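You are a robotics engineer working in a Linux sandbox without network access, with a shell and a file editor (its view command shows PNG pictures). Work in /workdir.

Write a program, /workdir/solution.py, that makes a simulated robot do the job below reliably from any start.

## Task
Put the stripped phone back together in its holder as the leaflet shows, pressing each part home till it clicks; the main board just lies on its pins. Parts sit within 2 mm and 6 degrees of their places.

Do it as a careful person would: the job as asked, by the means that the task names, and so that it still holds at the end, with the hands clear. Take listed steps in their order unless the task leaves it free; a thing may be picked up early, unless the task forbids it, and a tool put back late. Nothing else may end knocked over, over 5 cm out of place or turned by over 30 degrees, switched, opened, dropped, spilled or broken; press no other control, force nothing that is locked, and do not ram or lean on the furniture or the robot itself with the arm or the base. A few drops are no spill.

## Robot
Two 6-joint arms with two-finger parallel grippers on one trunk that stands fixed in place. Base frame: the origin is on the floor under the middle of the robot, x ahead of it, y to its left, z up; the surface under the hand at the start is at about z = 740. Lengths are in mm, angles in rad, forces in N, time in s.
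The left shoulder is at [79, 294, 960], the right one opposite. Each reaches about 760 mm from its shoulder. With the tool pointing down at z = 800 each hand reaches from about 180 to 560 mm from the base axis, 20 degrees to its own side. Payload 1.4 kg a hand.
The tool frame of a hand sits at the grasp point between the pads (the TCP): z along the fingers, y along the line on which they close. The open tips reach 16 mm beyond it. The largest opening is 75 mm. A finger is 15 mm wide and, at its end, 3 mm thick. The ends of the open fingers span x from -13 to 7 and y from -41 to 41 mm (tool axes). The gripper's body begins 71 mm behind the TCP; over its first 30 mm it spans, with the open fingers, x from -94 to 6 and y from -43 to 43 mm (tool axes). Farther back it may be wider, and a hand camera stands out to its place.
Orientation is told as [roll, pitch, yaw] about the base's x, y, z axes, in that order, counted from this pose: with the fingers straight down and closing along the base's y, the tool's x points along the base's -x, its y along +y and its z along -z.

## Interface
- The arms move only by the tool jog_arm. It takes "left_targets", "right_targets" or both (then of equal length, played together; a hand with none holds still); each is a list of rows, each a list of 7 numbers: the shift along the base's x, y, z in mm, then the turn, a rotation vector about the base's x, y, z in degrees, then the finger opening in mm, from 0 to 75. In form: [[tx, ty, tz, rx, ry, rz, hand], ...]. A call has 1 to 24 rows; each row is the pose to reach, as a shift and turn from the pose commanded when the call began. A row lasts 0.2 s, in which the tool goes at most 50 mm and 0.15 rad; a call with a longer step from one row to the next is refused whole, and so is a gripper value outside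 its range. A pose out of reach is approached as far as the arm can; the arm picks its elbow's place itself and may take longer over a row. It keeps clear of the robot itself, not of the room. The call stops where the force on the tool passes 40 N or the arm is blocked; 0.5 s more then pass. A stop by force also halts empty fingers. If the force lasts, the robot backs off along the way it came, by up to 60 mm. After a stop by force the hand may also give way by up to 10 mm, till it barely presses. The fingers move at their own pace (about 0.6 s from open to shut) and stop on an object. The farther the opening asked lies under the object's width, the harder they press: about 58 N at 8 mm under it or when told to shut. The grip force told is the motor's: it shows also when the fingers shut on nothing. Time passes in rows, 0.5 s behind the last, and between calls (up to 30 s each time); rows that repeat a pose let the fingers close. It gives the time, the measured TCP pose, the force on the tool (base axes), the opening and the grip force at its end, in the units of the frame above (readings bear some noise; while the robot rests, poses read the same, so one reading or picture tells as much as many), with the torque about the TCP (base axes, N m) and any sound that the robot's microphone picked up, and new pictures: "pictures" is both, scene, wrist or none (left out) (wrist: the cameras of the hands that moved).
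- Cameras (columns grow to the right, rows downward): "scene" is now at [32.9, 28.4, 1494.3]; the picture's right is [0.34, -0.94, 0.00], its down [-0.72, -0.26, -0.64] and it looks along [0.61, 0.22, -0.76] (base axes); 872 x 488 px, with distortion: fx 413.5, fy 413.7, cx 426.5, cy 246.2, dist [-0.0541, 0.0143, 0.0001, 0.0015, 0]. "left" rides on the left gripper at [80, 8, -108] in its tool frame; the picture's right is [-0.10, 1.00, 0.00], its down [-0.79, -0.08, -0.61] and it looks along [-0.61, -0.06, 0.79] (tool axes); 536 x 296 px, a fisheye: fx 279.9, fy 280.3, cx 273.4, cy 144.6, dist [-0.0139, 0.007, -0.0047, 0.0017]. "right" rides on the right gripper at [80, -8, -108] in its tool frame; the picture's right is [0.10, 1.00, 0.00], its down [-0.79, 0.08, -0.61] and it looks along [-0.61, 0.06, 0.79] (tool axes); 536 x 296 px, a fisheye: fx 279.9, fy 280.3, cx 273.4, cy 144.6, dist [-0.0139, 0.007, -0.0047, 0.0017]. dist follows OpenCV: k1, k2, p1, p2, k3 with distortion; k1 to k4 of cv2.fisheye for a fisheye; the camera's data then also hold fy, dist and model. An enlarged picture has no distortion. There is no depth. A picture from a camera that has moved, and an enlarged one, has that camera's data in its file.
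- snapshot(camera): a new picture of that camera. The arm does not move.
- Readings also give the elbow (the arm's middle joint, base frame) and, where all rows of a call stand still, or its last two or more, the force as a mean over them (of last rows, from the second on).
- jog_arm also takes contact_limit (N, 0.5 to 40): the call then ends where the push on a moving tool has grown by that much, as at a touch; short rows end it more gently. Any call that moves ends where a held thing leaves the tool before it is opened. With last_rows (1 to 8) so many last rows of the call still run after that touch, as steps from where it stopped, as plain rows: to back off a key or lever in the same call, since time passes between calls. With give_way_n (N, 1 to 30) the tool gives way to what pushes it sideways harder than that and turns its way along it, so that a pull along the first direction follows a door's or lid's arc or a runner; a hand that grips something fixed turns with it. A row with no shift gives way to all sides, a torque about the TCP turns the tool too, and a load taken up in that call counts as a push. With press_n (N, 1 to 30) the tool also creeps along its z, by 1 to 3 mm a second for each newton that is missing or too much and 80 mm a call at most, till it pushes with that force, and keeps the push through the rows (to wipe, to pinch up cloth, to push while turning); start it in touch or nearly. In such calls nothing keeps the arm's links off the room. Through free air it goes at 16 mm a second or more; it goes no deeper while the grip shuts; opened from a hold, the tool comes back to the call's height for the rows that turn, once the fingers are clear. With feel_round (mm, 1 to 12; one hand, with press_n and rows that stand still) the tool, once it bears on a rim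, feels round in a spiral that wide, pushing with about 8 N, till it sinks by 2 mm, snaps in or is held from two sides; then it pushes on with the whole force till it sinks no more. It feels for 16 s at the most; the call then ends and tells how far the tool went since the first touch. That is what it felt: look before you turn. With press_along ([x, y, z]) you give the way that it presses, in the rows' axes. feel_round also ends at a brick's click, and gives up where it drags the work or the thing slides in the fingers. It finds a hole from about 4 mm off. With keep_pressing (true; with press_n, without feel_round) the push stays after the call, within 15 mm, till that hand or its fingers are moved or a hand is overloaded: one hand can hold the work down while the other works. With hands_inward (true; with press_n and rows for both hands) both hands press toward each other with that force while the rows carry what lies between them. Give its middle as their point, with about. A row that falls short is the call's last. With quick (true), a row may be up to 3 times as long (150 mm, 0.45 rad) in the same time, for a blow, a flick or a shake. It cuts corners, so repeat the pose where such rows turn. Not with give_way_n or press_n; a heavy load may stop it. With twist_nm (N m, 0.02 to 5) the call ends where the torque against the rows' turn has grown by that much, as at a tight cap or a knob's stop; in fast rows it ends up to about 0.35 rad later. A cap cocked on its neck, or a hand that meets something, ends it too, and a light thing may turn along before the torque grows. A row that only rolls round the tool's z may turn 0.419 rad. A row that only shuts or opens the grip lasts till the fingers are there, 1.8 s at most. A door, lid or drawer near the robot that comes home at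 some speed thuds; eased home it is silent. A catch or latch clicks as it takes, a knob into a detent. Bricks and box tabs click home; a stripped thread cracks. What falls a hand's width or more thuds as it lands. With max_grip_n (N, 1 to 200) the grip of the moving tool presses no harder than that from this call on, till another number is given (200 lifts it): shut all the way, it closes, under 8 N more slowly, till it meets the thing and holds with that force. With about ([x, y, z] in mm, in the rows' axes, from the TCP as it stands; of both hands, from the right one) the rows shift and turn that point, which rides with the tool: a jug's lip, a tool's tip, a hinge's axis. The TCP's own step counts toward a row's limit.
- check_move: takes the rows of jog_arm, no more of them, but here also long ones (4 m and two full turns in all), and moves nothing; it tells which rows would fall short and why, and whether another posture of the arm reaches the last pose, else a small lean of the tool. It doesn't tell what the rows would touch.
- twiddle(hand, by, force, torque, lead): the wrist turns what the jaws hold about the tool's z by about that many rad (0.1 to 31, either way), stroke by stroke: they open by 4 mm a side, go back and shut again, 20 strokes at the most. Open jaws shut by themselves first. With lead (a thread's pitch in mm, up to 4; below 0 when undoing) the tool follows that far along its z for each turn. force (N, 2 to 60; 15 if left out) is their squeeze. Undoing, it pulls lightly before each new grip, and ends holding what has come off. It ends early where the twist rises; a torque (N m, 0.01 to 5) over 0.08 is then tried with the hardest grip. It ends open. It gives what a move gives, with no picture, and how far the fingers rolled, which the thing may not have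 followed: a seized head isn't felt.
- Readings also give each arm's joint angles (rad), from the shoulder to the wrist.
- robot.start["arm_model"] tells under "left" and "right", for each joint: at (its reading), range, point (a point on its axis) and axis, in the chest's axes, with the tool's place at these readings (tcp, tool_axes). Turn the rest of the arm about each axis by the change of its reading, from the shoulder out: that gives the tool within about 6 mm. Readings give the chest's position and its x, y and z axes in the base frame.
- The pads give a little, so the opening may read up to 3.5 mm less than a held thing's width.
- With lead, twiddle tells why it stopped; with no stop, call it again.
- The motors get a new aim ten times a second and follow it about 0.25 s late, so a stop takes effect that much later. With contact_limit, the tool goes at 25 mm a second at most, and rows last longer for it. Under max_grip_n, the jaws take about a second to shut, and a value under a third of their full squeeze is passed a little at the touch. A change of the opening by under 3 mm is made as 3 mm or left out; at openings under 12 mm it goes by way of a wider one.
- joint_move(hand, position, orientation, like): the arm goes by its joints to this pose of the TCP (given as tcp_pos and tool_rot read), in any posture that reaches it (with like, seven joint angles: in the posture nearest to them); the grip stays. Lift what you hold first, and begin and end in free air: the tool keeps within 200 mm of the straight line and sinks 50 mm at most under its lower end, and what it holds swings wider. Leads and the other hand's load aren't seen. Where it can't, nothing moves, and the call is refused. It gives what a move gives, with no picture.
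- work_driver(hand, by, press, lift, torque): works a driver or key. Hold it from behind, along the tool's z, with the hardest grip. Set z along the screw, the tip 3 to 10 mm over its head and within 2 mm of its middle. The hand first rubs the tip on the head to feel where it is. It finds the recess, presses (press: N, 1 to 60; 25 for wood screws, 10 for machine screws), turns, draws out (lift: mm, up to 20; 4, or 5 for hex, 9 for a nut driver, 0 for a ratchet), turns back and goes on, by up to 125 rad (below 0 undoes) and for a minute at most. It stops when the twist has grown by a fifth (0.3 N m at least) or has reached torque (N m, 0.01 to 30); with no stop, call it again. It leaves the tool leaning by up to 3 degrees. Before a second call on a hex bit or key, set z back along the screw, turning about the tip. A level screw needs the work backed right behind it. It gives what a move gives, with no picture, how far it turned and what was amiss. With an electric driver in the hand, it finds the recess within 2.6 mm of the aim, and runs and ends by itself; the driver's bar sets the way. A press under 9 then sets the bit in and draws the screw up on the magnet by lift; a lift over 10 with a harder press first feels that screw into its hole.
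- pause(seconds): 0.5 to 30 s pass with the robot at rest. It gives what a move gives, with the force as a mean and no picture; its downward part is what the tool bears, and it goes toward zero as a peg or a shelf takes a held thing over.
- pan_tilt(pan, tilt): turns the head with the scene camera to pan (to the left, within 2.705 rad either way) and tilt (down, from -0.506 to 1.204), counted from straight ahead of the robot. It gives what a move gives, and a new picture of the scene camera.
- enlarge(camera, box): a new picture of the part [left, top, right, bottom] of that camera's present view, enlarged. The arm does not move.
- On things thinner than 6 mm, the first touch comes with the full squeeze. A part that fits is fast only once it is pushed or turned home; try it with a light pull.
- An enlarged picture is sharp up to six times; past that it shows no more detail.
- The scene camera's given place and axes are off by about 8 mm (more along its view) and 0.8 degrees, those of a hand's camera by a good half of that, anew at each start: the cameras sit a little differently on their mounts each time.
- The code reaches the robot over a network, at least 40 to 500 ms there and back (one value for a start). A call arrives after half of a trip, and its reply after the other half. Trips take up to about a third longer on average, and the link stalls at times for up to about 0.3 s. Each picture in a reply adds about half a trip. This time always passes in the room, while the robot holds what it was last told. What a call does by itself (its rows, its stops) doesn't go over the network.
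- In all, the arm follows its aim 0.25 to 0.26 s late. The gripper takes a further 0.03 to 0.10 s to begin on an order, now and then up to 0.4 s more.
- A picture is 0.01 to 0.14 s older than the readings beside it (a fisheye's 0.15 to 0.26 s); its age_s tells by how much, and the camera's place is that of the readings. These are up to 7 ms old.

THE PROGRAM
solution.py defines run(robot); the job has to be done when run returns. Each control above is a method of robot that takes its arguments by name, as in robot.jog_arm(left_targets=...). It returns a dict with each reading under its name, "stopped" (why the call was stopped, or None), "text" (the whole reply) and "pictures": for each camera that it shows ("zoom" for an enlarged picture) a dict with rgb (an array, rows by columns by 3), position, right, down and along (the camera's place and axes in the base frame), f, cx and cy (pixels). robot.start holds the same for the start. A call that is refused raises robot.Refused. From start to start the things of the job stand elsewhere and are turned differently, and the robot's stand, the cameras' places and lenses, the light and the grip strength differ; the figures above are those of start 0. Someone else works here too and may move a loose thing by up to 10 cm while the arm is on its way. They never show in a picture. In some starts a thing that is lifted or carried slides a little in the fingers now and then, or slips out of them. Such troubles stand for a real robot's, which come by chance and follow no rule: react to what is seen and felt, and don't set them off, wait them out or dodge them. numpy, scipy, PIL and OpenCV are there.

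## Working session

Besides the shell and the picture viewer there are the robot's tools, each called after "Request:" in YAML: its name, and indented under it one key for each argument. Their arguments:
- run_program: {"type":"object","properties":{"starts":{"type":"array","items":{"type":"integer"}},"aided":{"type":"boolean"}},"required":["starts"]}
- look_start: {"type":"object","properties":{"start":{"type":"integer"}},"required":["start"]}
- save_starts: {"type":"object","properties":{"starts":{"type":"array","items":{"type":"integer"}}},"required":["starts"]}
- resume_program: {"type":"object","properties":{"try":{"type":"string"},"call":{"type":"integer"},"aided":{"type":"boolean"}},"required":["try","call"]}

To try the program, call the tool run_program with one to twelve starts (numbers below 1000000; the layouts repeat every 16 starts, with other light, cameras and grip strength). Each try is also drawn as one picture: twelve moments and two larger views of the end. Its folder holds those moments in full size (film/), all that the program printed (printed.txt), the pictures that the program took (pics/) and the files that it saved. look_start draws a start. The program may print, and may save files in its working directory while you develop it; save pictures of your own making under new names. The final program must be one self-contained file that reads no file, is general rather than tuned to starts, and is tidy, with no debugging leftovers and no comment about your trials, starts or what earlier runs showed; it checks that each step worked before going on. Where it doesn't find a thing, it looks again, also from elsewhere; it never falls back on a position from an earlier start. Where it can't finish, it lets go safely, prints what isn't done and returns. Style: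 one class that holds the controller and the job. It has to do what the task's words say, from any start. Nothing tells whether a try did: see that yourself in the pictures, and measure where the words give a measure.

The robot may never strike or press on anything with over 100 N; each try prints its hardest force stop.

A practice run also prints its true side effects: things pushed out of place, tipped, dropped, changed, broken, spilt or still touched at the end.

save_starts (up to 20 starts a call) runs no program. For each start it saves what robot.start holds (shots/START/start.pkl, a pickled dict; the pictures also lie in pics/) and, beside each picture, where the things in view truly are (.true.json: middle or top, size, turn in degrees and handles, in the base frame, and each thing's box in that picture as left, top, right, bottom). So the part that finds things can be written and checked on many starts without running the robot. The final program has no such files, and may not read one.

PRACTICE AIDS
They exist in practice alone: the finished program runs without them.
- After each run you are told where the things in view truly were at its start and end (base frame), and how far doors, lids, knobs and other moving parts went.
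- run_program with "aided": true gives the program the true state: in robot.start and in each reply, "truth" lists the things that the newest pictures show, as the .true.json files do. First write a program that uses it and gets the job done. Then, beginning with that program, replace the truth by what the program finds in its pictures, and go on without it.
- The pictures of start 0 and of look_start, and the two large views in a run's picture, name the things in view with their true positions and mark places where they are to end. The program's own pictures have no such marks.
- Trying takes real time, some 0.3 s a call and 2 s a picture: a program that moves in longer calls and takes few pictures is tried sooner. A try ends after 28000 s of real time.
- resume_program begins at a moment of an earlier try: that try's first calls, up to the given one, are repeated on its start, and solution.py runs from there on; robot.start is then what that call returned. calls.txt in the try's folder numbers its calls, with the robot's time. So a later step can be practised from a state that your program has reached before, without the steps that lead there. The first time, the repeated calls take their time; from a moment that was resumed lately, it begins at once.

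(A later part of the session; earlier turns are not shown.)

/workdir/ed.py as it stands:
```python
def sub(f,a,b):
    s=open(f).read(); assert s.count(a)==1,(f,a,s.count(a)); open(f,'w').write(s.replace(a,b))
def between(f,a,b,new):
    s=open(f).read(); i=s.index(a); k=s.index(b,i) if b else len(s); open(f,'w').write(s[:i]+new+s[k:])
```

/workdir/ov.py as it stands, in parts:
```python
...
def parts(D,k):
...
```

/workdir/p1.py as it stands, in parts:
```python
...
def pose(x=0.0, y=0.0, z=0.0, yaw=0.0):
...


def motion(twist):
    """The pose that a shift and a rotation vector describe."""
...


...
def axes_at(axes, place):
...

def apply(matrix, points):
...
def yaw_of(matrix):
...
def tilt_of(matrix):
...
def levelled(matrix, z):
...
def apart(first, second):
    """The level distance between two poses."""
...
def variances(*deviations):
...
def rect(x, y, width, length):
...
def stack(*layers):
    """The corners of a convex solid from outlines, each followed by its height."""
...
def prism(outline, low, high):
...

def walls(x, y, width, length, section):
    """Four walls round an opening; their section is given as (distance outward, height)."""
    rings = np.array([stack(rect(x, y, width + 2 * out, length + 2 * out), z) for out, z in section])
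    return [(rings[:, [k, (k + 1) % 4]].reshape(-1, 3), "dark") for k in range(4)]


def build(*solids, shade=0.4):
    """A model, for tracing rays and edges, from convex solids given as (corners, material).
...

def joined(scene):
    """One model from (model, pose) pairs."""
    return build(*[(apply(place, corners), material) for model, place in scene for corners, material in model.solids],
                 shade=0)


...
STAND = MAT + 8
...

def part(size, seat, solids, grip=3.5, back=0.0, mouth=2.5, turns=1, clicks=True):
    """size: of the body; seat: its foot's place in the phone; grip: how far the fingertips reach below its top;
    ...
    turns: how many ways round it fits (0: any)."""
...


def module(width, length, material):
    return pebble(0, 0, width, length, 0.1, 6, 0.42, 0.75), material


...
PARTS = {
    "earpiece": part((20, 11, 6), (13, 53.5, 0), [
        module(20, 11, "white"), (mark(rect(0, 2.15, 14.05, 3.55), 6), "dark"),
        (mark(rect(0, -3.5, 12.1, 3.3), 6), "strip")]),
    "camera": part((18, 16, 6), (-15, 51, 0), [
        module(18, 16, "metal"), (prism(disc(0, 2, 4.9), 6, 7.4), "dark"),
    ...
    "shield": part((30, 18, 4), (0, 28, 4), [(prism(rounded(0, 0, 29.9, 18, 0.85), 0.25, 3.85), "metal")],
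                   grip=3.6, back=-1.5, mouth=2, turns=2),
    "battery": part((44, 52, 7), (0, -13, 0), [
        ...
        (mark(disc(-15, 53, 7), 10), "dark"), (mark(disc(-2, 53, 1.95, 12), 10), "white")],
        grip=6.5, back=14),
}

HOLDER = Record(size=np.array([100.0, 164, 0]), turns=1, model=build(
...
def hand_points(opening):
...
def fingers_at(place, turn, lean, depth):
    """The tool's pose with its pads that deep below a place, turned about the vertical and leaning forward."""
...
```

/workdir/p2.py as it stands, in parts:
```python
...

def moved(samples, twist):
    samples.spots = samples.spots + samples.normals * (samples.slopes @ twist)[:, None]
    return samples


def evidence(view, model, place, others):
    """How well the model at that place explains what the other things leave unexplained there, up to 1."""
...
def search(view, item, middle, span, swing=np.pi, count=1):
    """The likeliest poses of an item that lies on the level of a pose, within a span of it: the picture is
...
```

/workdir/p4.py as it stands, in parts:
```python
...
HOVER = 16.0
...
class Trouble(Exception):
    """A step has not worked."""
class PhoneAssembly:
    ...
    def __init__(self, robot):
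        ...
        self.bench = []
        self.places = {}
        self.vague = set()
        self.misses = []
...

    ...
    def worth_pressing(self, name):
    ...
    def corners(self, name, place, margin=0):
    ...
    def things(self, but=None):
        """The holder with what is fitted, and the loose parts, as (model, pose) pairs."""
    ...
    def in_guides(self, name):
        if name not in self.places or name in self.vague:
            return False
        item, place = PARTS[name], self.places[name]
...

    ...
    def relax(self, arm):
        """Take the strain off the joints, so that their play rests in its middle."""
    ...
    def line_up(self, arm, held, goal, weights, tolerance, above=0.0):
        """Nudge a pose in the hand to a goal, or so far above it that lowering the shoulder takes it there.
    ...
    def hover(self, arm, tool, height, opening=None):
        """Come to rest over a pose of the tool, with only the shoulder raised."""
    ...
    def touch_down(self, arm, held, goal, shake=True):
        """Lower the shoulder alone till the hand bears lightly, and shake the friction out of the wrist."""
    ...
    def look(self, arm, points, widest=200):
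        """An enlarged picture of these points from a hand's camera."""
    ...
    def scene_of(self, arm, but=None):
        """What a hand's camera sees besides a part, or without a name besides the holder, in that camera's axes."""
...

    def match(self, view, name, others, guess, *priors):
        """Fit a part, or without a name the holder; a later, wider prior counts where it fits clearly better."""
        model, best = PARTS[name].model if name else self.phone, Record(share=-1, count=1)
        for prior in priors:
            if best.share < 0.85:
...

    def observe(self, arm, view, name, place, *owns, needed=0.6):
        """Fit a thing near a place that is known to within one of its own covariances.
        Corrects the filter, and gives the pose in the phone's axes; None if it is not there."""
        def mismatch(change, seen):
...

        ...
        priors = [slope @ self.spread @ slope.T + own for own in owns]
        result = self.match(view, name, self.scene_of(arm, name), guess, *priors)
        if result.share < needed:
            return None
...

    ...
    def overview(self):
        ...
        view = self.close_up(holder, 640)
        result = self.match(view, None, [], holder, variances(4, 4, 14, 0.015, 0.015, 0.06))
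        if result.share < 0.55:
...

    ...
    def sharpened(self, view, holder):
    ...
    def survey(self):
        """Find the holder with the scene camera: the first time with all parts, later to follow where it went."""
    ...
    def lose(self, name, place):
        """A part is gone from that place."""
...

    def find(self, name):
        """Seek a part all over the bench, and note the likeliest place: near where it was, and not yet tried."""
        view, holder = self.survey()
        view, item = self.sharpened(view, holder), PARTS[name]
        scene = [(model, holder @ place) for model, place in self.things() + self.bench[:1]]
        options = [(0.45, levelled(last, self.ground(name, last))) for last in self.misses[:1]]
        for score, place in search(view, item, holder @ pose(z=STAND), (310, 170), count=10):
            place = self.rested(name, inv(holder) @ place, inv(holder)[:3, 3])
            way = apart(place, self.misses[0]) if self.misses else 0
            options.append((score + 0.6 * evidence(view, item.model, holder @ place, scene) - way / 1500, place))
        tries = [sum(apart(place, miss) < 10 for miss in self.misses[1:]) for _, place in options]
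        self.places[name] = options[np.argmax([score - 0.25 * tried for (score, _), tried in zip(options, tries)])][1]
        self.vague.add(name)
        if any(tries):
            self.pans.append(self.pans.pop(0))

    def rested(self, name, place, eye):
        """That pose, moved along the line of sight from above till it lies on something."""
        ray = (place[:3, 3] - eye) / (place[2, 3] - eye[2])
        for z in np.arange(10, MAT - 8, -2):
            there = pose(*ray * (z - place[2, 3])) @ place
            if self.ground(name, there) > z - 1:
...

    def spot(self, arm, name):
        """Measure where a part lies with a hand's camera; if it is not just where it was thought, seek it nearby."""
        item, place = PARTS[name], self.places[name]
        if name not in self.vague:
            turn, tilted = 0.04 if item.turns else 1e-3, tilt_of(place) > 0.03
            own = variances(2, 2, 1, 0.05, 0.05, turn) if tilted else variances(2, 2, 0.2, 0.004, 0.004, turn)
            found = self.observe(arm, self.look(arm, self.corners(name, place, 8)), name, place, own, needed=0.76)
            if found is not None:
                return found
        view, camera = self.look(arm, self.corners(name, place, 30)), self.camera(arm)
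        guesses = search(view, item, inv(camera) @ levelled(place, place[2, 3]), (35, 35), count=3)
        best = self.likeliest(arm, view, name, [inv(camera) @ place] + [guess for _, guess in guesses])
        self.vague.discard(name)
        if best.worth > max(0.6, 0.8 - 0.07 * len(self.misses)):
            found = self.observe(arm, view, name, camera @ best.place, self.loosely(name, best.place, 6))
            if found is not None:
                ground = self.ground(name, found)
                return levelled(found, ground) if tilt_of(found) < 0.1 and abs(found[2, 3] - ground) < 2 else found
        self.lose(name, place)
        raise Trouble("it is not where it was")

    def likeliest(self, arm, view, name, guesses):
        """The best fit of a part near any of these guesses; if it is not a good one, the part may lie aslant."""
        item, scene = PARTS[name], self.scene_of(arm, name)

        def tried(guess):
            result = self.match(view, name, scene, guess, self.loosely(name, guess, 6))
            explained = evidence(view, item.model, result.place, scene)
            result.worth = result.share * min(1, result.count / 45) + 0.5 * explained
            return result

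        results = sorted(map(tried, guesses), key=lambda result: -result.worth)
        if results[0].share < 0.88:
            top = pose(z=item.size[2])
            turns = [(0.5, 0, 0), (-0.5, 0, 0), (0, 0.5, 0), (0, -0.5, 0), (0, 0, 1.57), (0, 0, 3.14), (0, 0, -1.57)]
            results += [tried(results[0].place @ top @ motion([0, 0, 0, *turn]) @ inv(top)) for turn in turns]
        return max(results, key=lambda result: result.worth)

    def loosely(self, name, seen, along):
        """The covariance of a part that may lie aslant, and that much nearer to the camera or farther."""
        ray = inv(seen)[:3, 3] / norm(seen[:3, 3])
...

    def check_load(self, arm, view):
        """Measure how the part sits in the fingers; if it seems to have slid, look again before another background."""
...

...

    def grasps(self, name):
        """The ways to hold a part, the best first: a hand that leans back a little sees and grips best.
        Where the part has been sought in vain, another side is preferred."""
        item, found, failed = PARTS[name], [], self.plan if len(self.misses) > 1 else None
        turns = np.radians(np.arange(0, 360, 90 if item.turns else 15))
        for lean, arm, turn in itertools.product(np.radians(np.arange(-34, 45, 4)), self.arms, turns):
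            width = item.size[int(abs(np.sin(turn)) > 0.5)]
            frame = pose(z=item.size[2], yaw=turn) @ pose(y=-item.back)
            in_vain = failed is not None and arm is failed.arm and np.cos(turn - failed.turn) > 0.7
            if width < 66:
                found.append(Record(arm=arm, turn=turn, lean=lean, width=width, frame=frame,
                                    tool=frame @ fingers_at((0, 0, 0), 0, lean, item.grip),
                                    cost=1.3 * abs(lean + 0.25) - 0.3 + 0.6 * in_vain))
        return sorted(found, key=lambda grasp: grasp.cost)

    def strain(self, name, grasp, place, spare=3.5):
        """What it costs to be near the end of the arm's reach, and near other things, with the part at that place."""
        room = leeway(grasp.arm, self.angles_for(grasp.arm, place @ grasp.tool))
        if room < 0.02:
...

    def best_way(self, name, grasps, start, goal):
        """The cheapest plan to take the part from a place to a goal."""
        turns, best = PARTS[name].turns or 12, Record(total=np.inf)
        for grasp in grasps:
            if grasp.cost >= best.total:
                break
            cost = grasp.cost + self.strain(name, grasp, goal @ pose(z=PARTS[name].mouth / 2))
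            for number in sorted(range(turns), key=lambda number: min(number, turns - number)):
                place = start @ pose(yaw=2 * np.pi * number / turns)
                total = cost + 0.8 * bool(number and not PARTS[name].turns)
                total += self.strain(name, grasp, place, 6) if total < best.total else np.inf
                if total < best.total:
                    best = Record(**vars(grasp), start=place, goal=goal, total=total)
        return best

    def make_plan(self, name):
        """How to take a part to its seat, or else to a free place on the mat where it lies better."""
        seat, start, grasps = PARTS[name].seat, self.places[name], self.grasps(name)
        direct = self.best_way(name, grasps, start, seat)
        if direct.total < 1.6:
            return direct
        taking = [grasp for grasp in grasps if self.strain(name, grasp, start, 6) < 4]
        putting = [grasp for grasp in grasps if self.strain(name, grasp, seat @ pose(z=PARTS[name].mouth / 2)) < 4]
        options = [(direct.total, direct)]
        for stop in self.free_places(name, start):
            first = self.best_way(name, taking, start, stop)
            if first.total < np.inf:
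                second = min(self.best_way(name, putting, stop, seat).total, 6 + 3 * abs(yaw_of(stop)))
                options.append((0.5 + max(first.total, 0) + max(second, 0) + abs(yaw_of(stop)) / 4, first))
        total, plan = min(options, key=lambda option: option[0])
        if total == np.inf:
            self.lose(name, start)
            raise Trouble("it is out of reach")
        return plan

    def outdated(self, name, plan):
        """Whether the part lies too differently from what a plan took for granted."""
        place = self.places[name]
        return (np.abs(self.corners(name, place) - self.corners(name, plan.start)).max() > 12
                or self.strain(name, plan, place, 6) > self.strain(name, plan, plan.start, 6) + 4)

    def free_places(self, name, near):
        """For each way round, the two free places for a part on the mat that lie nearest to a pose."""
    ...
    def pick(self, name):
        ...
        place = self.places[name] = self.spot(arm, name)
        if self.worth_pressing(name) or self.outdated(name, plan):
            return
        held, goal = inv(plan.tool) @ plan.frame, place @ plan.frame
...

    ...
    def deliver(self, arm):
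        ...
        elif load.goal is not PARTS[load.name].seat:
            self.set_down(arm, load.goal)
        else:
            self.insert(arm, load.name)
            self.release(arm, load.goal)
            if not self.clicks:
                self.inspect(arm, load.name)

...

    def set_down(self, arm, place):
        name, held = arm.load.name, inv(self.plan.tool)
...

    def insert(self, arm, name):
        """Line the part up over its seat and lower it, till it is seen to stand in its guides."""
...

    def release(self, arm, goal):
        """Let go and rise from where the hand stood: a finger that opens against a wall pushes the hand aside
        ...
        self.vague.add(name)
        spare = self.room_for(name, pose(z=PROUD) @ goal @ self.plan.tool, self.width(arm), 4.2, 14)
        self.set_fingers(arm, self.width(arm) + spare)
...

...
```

View /workdir/pics/v.png

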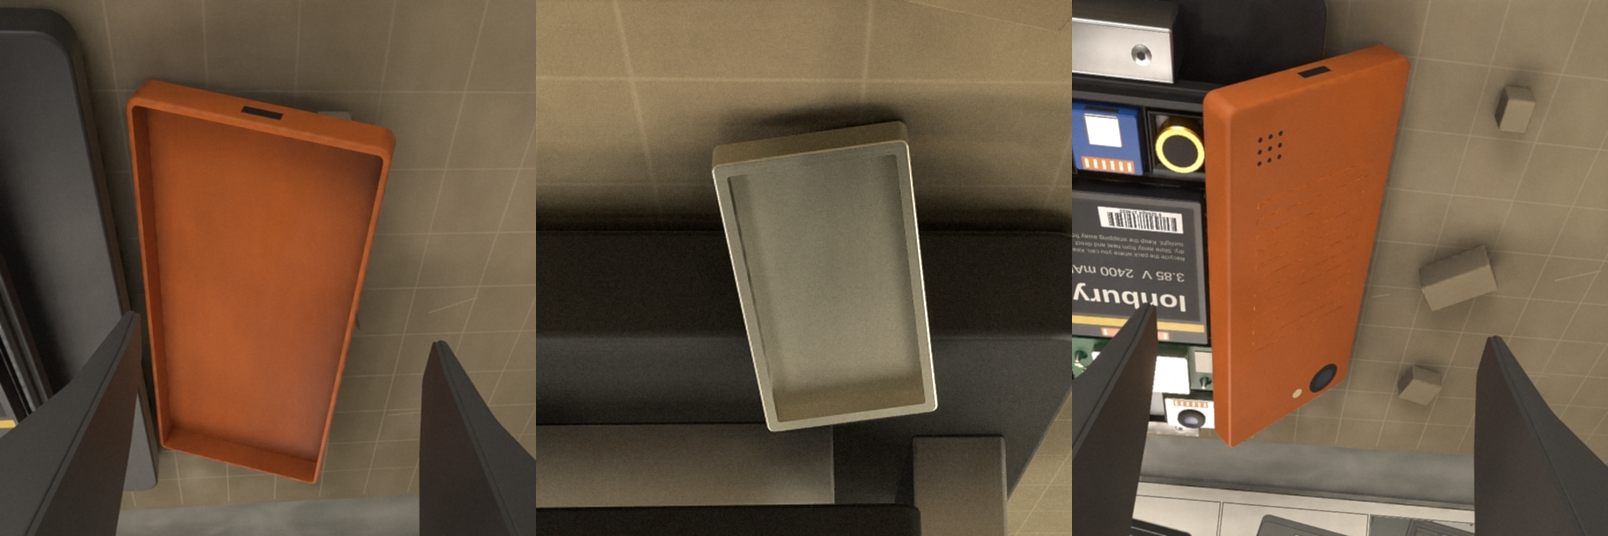

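```bash
cd /workdir; cat > e11.py <<'E'
from ed import *
# ---- p1
sub('p1.py','''def walls(x, y, width, length, section):
    """Four walls round an opening; their section is given as (distance outward, height)."""
    rings = np.array([stack(rect(x, y, width + 2 * out, length + 2 * out), z) for out, z in section])
    return [(rings[:, [k, (k + 1) % 4]].reshape(-1, 3), "dark") for k in range(4)]
''','''def walls(x, y, width, length, section, material="dark"):
    """Four walls round an opening; their section is given as (distance outward, height)."""
    rings = np.array([stack(rect(x, y, width + 2 * out, length + 2 * out), z) for out, z in section])
    return [(rings[:, [k, (k + 1) % 4]].reshape(-1, 3), material) for k in range(4)]
''')
sub('p1.py','''def joined(scene):
    """One model from (model, pose) pairs."""
    return build(*[(apply(place, corners), material) for model, place in scene for corners, material in model.solids],
                 shade=0)
''','''def placed(solids, place):
    return [(apply(place, corners), material) for corners, material in solids]
''')
between('p1.py','def part(size','def module(','''def part(size, seat, solids, grip=3.5, back=0.0, mouth=2.5, turns=1, clicks=True, wall=0):
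    """size: of the body; seat: its foot's place in the phone; grip: how far the fingertips reach below its top;
    back: how far behind its middle they take it; mouth: how far over the seat it finds its guides;
    turns: how many ways round it fits (0: any); wall: how thick it is, if the body is hollow and open below."""
    return Record(size=np.array(size, float), seat=pose(*seat), model=build(*solids), grip=grip, back=back,
                  mouth=mouth, turns=turns, clicks=clicks, wall=wall, tilt=0, frame=np.eye(4))


def tipped(item, side, tilt):
    """A part's pose when it is tipped over the foot of one of its four sides."""
    edge = pose(yaw=side * np.pi / 2) @ pose(y=item.size[1 - side % 2] / 2)
    return edge @ motion([0, 0, 0, -tilt, 0, 0]) @ inv(edge)


def lying(item, side, tilt):
    """A part that lies on a side or face down, as if it were another part; frame is the real one's pose in that."""
    (_, material), *details = solids = item.model.solids
    if item.wall:
        inner, roof = item.size[:2] - 2 * item.wall, item.size[2] - item.wall
        section = [(0, 0.3), (item.wall, 0.3), (item.wall, roof), (0, roof)]
        solids = [(prism(rect(0, 0, *item.size[:2]), roof, item.size[2]), material),
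                  *walls(0, 0, *inner, section, material), *details]
    turn = tipped(item, side, tilt).round(9)
    middle, size = apply(turn, [0, 0, item.size[2] / 2]), np.abs(turn[:3, :3]) @ item.size
    foot = min(corners[:, 2].min() for corners, _ in placed(solids, turn))
    frame = pose(*-middle[:2], -foot) @ turn
    return Record(**vars(item) | dict(size=np.r_[size[:2], middle[2] + size[2] / 2 - foot], tilt=tilt, frame=frame,
                                      model=build(*placed(solids, frame)), turns=1 if tilt < 2 else item.turns and 2))


''')
sub('p1.py','''grip=3.6, back=-1.5, mouth=2, turns=2),''','''grip=3.6, back=-1.5, mouth=2, turns=2, wall=1.2),''')
sub('p1.py','''        grip=6.5, back=14),
}
''','''        grip=6.5, back=14, wall=1.2),
}
POSTURES = {name: [item, lying(item, 0, np.pi), *(lying(item, side, np.pi / 2) for side in range(4))]
            for name, item in PARTS.items()}
''')
E
python3 e11.py; grep -n "PARTS\[" p4.py | wc -l; grep -n "PARTS" p4.py | cut -c1-150; python3 --version
```

```text
33
67:            for name in PARTS:
70:            print(f"Given up: {trouble}. Not fitted: {', '.join(name for name in PARTS if name not in self.done)}.")
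104:            self.phone = joined([(self.phone, np.eye(4)), (PARTS[name].model, PARTS[name].seat)])
114:        if PARTS[name].clicks:
176:        size = PARTS[name].size
181:        parts = [(PARTS[name].model, place) for name, place in self.places.items() if name != but]
189:        reach = PARTS[name].size[:2] / 2 + margin
197:        seat = PARTS[name].seat
198:        if PARTS[name].turns != 1:
199:            pitch = 2 * np.pi / (PARTS[name].turns or 360)
207:        item, place = PARTS[name], self.places[name]
214:        item, ray = PARTS[name], place[:3, 3] - self.camera(arm)[:3, 3]
428:            scene.append((PARTS[arm.load.name].model, tool @ arm.load.place))
433:        model, best = PARTS[name].model if name else self.phone, Record(share=-1, count=1)
512:        levels = {name: MAT if name == "back cover" else STAND for name in PARTS}
513:        options = [(score, name, inv(holder) @ place) for name, item in PARTS.items()
519:                    stand = prism(rect(0, 0, *0.8 * PARTS[name].size[:2]), MAT - STAND, 0)
530:        view, item = self.sharpened(view, holder), PARTS[name]
554:        item, place = PARTS[name], self.places[name]
575:        item, scene = PARTS[name], self.scene_of(arm, name)
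593:        spread = variances(1.5, 1.5, 1.5, 0.15, 0.15, 0.08 if PARTS[name].turns else 1e-3)
620:        points = self.corners(name, PARTS[name].seat, 20)
634:        own = variances(0.8, 0.8, 1.2, 0.05, 0.05, 0.035 if PARTS[name].turns else 1e-3)
635:        found = self.observe(arm, view, name, levelled(place, PARTS[name].seat[2, 3] + 1), own, 7 * own, needed=0.5)
672:        item, found, failed = PARTS[name], [], self.plan if len(self.misses) > 1 else None
694:        turns, best = PARTS[name].turns or 12, Record(total=np.inf)
698:            cost = grasp.cost + self.strain(name, grasp, goal @ pose(z=PARTS[name].mouth / 2))
701:                total = cost + 0.8 * bool(number and not PARTS[name].turns)
709:        seat, start, grasps = PARTS[name].seat, self.places[name], self.grasps(name)
714:        putting = [grasp for grasp in grasps if self.strain(name, grasp, seat @ pose(z=PARTS[name].mouth / 2)) < 4]
746:        arm, item, place = plan.arm, PARTS[name], plan.start
788:        elif load.goal is not PARTS[load.name].seat:
816:        item = PARTS[name]
851:        self.press(arm, name, PRESSES if PARTS[name].clicks else (4,))
858:        for name in sorted(self.done, key=lambda name: apart(PARTS[name].seat, PARTS[self.done[-1]].seat)):
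859:            if PARTS[name].clicks and not self.clicks:
867:        item = PARTS[name]
Python 3.13.15
```

```bash
cd /workdir; cat > e12.py <<'E'
from ed import *
f='p4.py'
sub(f,'''        self.places = {}
''','''        self.parts = dict(PARTS)
        self.places = {}
''')
sub(f,'''            self.phone = joined([(self.phone, np.eye(4)), (PARTS[name].model, PARTS[name].seat)])
''','''            self.phone = build(*self.phone.solids, *placed(PARTS[name].model.solids, PARTS[name].seat), shade=0)
''')
sub(f,'''        size = PARTS[name].size
''','''        size = self.parts[name].size
''')
sub(f,'''[(PARTS[name].model, place) for name, place in self.places.items() if name != but]''','''[(self.parts[name].model, place) for name, place in self.places.items() if name != but]''')
sub(f,'''        if name not in self.places or name in self.vague:
''','''        if name not in self.places or name in self.vague or self.parts[name].tilt:
''')
sub(f,'''scene.append((PARTS[arm.load.name].model,''','''scene.append((self.parts[arm.load.name].model,''')
between(f,'    def match(','        for prior in priors','''    def match(self, view, model, others, guess, *priors):
        """Fit a model; a later, wider prior counts where it fits clearly better."""
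        best = Record(share=-1, count=1)
''')
sub(f,'''        """Fit a thing near a place that is known to within one of its own covariances.
''','''        """Fit a part, or without a name the holder, near a place that is known to within one of its own covariances.
''')
sub(f,'''        result = self.match(view, name, self.scene_of(arm, name), guess, *priors)
''','''        model = self.parts[name].model if name else self.phone
        result = self.match(view, model, self.scene_of(arm, name), guess, *priors)
''')
sub(f,'''self.match(view, None, [], holder,''','''self.match(view, self.phone, [], holder,''')
between(f,'    def find(','    def rested(','''    def find(self, name):
        """Seek a part all over the bench, and note the likeliest place: near where it was, and not yet tried."""
        view, holder = self.survey()
        view = self.sharpened(view, holder)
        scene = [(model, holder @ place) for model, place in self.things() + self.bench[:1]]
        options = [(0.45, PARTS[name], levelled(last, self.ground(name, last))) for last in self.misses[:1]]
        for item in POSTURES[name]:
            if item.size[2] < 5 * item.size[:2].min():
                for score, place in search(view, item, holder @ pose(z=STAND), (310, 170), count=4 if item.tilt else 10):
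                    place = self.rested(name, inv(holder) @ place, inv(holder)[:3, 3])
                    way = apart(place, self.misses[0]) if self.misses else 0
                    score += 0.6 * evidence(view, item.model, holder @ place, scene) - way / 1500
                    options.append((score - 0.15 * bool(item.tilt), item, place))
        tries = [sum(apart(place, miss) < 10 for miss in self.misses[1:]) for _, _, place in options]
        best = np.argmax([option[0] - 0.25 * tried for option, tried in zip(options, tries)])
        _, self.parts[name], self.places[name] = options[best]
        self.vague.add(name)
        if any(tries):
            self.pans.append(self.pans.pop(0))

''')
between(f,'    def spot(','    def check_load(','''    def spot(self, arm, name):
        """Measure where a part lies with a hand's camera; if it is not just where it was thought, seek it nearby."""
        item, place = self.parts[name], self.places[name]
        if name not in self.vague:
            turn, tilted = 0.04 if item.turns else 1e-3, tilt_of(place) > 0.03
            own = variances(2, 2, 1, 0.05, 0.05, turn) if tilted else variances(2, 2, 0.2, 0.004, 0.004, turn)
            found = self.observe(arm, self.look(arm, self.corners(name, place, 8)), name, place, own, needed=0.76)
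            if found is not None:
                return found
        view, camera = self.look(arm, self.corners(name, place, 30)), self.camera(arm)
        best = max((self.likeliest(arm, view, name, posture) for posture in POSTURES[name]),
                   key=lambda result: result.worth + 0.1 * (not result.item.tilt) + 0.05 * (result.item is item))
        self.vague.discard(name)
        if best.worth > max(0.6, 0.8 - 0.07 * len(self.misses)):
            self.parts[name] = best.item
            found = self.observe(arm, view, name, camera @ best.place, loosely(best.item, best.place))
            if found is not None:
                real = found @ best.item.frame
                self.parts[name] = min(POSTURES[name], key=lambda posture: tilt_of(real @ inv(posture.frame)))
                found = real @ inv(self.parts[name].frame)
                ground = self.ground(name, found)
                return levelled(found, ground) if tilt_of(found) < 0.1 and abs(found[2, 3] - ground) < 2 else found
        self.lose(name, place)
        raise Trouble("it is not where it was")

    def likeliest(self, arm, view, name, item):
        """The best fit of a part in one posture, near where it is thought to be; it may lie aslant."""
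        scene, back, place = self.scene_of(arm, name), inv(self.camera(arm)), self.places[name]

        def tried(guess):
            result = self.match(view, item.model, scene, guess, loosely(item, guess))
            explained = evidence(view, item.model, result.place, scene)
            result.item, result.worth = item, result.share * min(1, result.count / 45) + 0.5 * explained
            return result

        guesses = [guess for _, guess in search(view, item, back @ levelled(place, place[2, 3]), (35, 35), count=3)]
        guesses += [back @ place] * (item is self.parts[name])
        results = sorted(map(tried, guesses), key=lambda result: -result.worth)
        if results[0].share < 0.88:
            top = pose(z=item.size[2])
            turns = [(0.5, 0, 0), (-0.5, 0, 0), (0, 0.5, 0), (0, -0.5, 0), (0, 0, 1.57), (0, 0, 3.14), (0, 0, -1.57)]
            results += [tried(results[0].place @ top @ motion([0, 0, 0, *turn]) @ inv(top)) for turn in turns]
        return max(results, key=lambda result: result.worth)

    def seen_in_hand(self, arm, view):
        load = arm.load
        result = self.match(view, PARTS[load.name].model, self.scene_of(arm, load.name), inv(arm.mount) @ load.taken,
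                            load.spread, load.spread + load.slide)
        if result.share < 0.4:
            raise Trouble("it is not clear how it sits in the fingers")
        return arm.mount @ result.place

''')
sub('p2.py','''def moved(samples''','''def loosely(item, seen):
    """The covariance of a part's pose if it may lie aslant, and nearer to the camera or farther."""
    ray = inv(seen)[:3, 3] / norm(seen[:3, 3])
    spread = variances(1.5, 1.5, 1.5, 0.15, 0.15, 0.08 if item.turns else 1e-3)
    spread[:3, :3] += 36 * np.outer(ray, ray)
    return spread


def moved(samples''')
between(f,'    def grasps(','    def strain(','''    def grasps(self, name):
        """The ways to hold a part, the best first: a hand that leans back a little sees and grips best.
        Where the part has been sought in vain, another side is preferred. One that lies face down is taken near
        the end that rises as the hand leans over the other way."""
        item, found, failed = self.parts[name], [], self.plan if len(self.misses) > 1 else None
        leans = np.radians(np.arange(-42 if item.tilt else -34, 45, 4))
        for lean, arm, turn in itertools.product(leans, self.arms, np.radians(range(0, 360, 90 if item.turns else 15))):
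            width, length = item.size[1::-1] if abs(np.sin(turn)) > 0.5 else item.size[:2]
            back = np.sign(lean) * np.clip(length / 2 - 6, 0, 20) * (item.tilt > 2) if item.tilt else item.back
            frame = pose(z=item.size[2], yaw=turn) @ pose(y=-back)
            in_vain = failed is not None and arm is failed.arm and np.cos(turn - failed.turn) > 0.7
            if width < 66:
                found.append(Record(arm=arm, turn=turn, lean=lean, width=width, frame=frame, landing=None,
                                    tool=frame @ fingers_at((0, 0, 0), 0, lean, item.grip),
                                    cost=1.3 * abs(lean + 0.25) - 0.3 + 0.6 * in_vain))
        return sorted(found, key=lambda grasp: grasp.cost)

''')
between(f,'    def best_way(','    def outdated(','''    def best_way(self, name, grasps, start, goal):
        """The cheapest plan to take the part from a place to a goal."""
        item, best = self.parts[name], Record(total=np.inf)
        turns = item.turns or 12
        for grasp in grasps:
            if grasp.cost >= best.total:
                break
            cost = grasp.cost + self.strain(name, grasp, goal @ pose(z=item.mouth / 2))
            for number in sorted(range(turns), key=lambda number: min(number, turns - number)):
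                place = start @ pose(yaw=2 * np.pi * number / turns)
                total = cost + 0.8 * bool(number and not item.turns)
                total += self.strain(name, grasp, place, 6) if total < best.total else np.inf
                if total < best.total:
                    best = Record(**vars(grasp), start=place, goal=goal, total=total)
        return best

    def ways_over(self, name, grasps, stops):
        """Pairs of a grasp and a goal that tip a part toward its right side over a free place: so far that it falls
        on that side or, if it is thick and lies face down, first onto an edge. The wrist keeps over free ground."""
        item, real, mat = self.parts[name], PARTS[name], inv(self.bench[0][1])
        for grasp, side in itertools.product(grasps, range(4)):
            stands = item.tilt > 2 and real.size[1 - side % 2] < 5 * real.size[2]
            turn = tipped(real, side, np.pi / 2 if stands else 1.26 if item.tilt > 2 else 0.5)
            tool = turn @ inv(item.frame) @ grasp.tool
            drop = max(0, 4 - apply(tool, hand_points(grasp.width + 10))[:, 2].min())
            for stop in stops if drop < (12 if stands else 45) else ():
                goal, wrist = stop @ pose(z=drop) @ turn @ inv(item.frame), apply(mat @ stop @ tool, [0, 0, -200])
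                if abs(wrist[0]) < 270 and wrist[1] < 90 and self.strain(name, grasp, goal, 10) < 0.1:
                    edge = POSTURES[name][2 + side]
                    landing = (edge, stop @ turn @ inv(edge.frame)) if stands else (real, stop)
                    yield Record(**vars(grasp) | dict(cost=grasp.cost + drop / 20, landing=landing)), goal
                    break

    def make_plan(self, name):
        """How to take a part to its seat or turn it over, or else to a free place on the mat where it lies better."""
        item, start, grasps = self.parts[name], self.places[name], self.grasps(name)
        if item.tilt:
            ways = [([grasp], goal) for grasp, goal in self.ways_over(name, grasps, list(self.free_places(name, start)))]
        else:
            ways = [([grasp for grasp in grasps
                      if self.strain(name, grasp, item.seat @ pose(z=item.mouth / 2)) < np.inf], item.seat)]

        def onward(place):
            return min((self.best_way(name, some, place, goal) for some, goal in ways),
                       key=lambda plan: plan.total, default=Record(total=np.inf))

        direct = onward(start)
        if direct.total < (3 if item.tilt else 1.6):
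            return direct
        taking = [grasp for grasp in grasps if self.strain(name, grasp, start, 6) < 4]
        options = [(direct.total, direct)]
        for stop in self.free_places(name, start):
            first = self.best_way(name, taking, start, stop)
            if first.total < np.inf:
                second = min(onward(stop).total, 6 + 3 * abs(yaw_of(stop)))
                options.append((0.5 + max(first.total, 0) + max(second, 0) + abs(yaw_of(stop)) / 4, first))
        total, plan = min(options, key=lambda option: option[0])
        if total == np.inf:
            self.lose(name, start)
            raise Trouble("it is out of reach")
        return plan

''')
sub(f,'''        arm, item, place = plan.arm, PARTS[name], plan.start
''','''        arm, item, place = plan.arm, self.parts[name], plan.start
''')
sub(f,'''        if self.worth_pressing(name) or self.outdated(name, plan):
''','''        if self.parts[name] is not item or self.worth_pressing(name) or self.outdated(name, plan):
''')
sub(f,'''            self.set_down(arm, load.goal)
        else:''','''            self.set_down(arm, load.goal, self.plan.landing)
        else:''')
between(f,'    def set_down(','    def insert(','''    def set_down(self, arm, place, landing=None):
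        """Lay the part at a place; if it is tipped there, landing is its posture and pose once it has been let go."""
        name, level, ground = arm.load.name, pose(*place[:3, 3]), (landing[1] if landing else place)[2, 3]
        held = axes_at((inv(self.plan.tool) @ inv(place))[:3, :3].T, arm.load.place[:3, 3])
        self.hover(arm, level @ inv(held), ground + HOVER)
        with suppress(Trouble):
            self.line_up(arm, held, level, [0.4, 0.4, 0.1, 15, 15, 5], 1.0, above=6)
            if self.corners(name, place)[:, 2].min() > ground + 3:
                self.line_up(arm, held, level, [0.2, 0.2, 0.4, 25, 25, 5], 0.8)
            else:
                self.touch_down(arm, held, level, shake=False)
        if arm.load:
            self.relax(arm)
            self.release(arm, place, 50)
            self.parts[name], self.places[name] = landing or (self.parts[name], levelled(self.places[name], ground))

''')
sub(f,'''            self.release(arm, load.goal)
''','''            self.release(arm, load.goal, 14)
''')
sub(f,'''    def release(self, arm, goal):''','''    def release(self, arm, goal, widest):''')
sub(f,'''self.width(arm), 4.2, 14)''','''self.width(arm), 4.2, widest)''')
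E
python3 e12.py; ./mk.sh; awk 'length>120 {print FILENAME": "FNR}' p1.py p2.py p4.py; cat vt4.py | head -50; cat x7.py | head -40
```

```text
p4.py: 537
p4.py: 736
from vt3 import *
L=pickle.load(open('runs/005_start0/log.pkl','rb')); OBS=[]; ims=[];lab=[]
K=dict(spk='loudspeaker',port='charging port',ear='earpiece',bat='battery',mot='motor',shield='shield',cam='camera',board='main board',cover='back cover')
for i,l in enumerate(L):
    t=l['tag'].lstrip('A').replace('_w','')
    if t not in K or 'pic' not in l: continue
    n=K[t]; it=PARTS[n]; v=view_of(l['pic'])
    if l['tag'].endswith('_w') and n not in('battery','back cover','main board'): continue
    h='right' if TR[n][1]<0 else 'left'
    G=inv(v.given)@TP(n); C=search(v,it,G,(25,25),.2)
    tool=inv(MOUNT[0,h]); oth=hand(tool,75)
    r=fit(v,lambda T:outline(v,it.model,T,oth),C[0][1],sd(2,2,6,.04,.04,.06))
    if r.share>.55 and r.count>60: OBS.append((n,l['pic'],[o[1] for o in oth],r.place,r.share)); ims.append(overlay(v,[outline(v,it.model,r.place,oth)],.7)); lab.append(f'{i} {r.share:.2f}')
pickle.dump(OBS,open('obs5.pkl','wb')); sheet(ims,5,'pics/v.png',None,lab)

SEQ = dict(m0=(33, 30), m4=(33.4, 30.4), m8=(33.8, 30.8), w5=(30.5,))

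class X(Dev):
    def trial(s, arm, name, mode, dx, dz):
        plan = s.plan; held = inv(plan.tool) @ plan.frame; goal = s.places[name] @ plan.frame
        s.line_up(arm, held, goal @ pose(x=dx, z=dz), [0.6, 0.5, 0.9, 10, 10, 10], 0.5)
        off = s.offset(arm, held, goal); out = []
        def rec(): t = s.true(name); out.append((s.width(arm), s.reading[arm.name + '_gripper_force'], t[3]))
        for o in SEQ[mode]:
            s.play(arm, [arm.command] * (3 if len(SEQ[mode]) > 1 else 7), o, max_grip_n=22)
        rec()
        s.play(arm, [arm.command] * 3, 0, max_grip_n=22); rec()
        s.note('=====', mode, dx, dz, off, out)
        s.set_fingers(arm, 36); s.set_fingers(arm, 50)
    def close_on(s, arm, name):
        k = 0
        for dz in (0, 0, 0):
            for rep in range(3):
                for mode in SEQ:
                    k += 1
                    try: s.trial(arm, name, mode, (0, 1.5, 0, -1.5, 0)[k % 5], dz)
                    except Trouble as e:
                        print(e); s.set_fingers(arm, 50); s.jolted = False
                    if s.true(name)[1][2] < 753: raise KeyboardInterrupt
        raise KeyboardInterrupt


def run(robot):
    import sys
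    out = sys.stdout; sys.stdout = open('notes.txt', 'w')
    job = X(robot)
    try: job.pick('shield')
    except KeyboardInterrupt: pass
    finally: job.save(); sys.stdout.close(); sys.stdout = out
```

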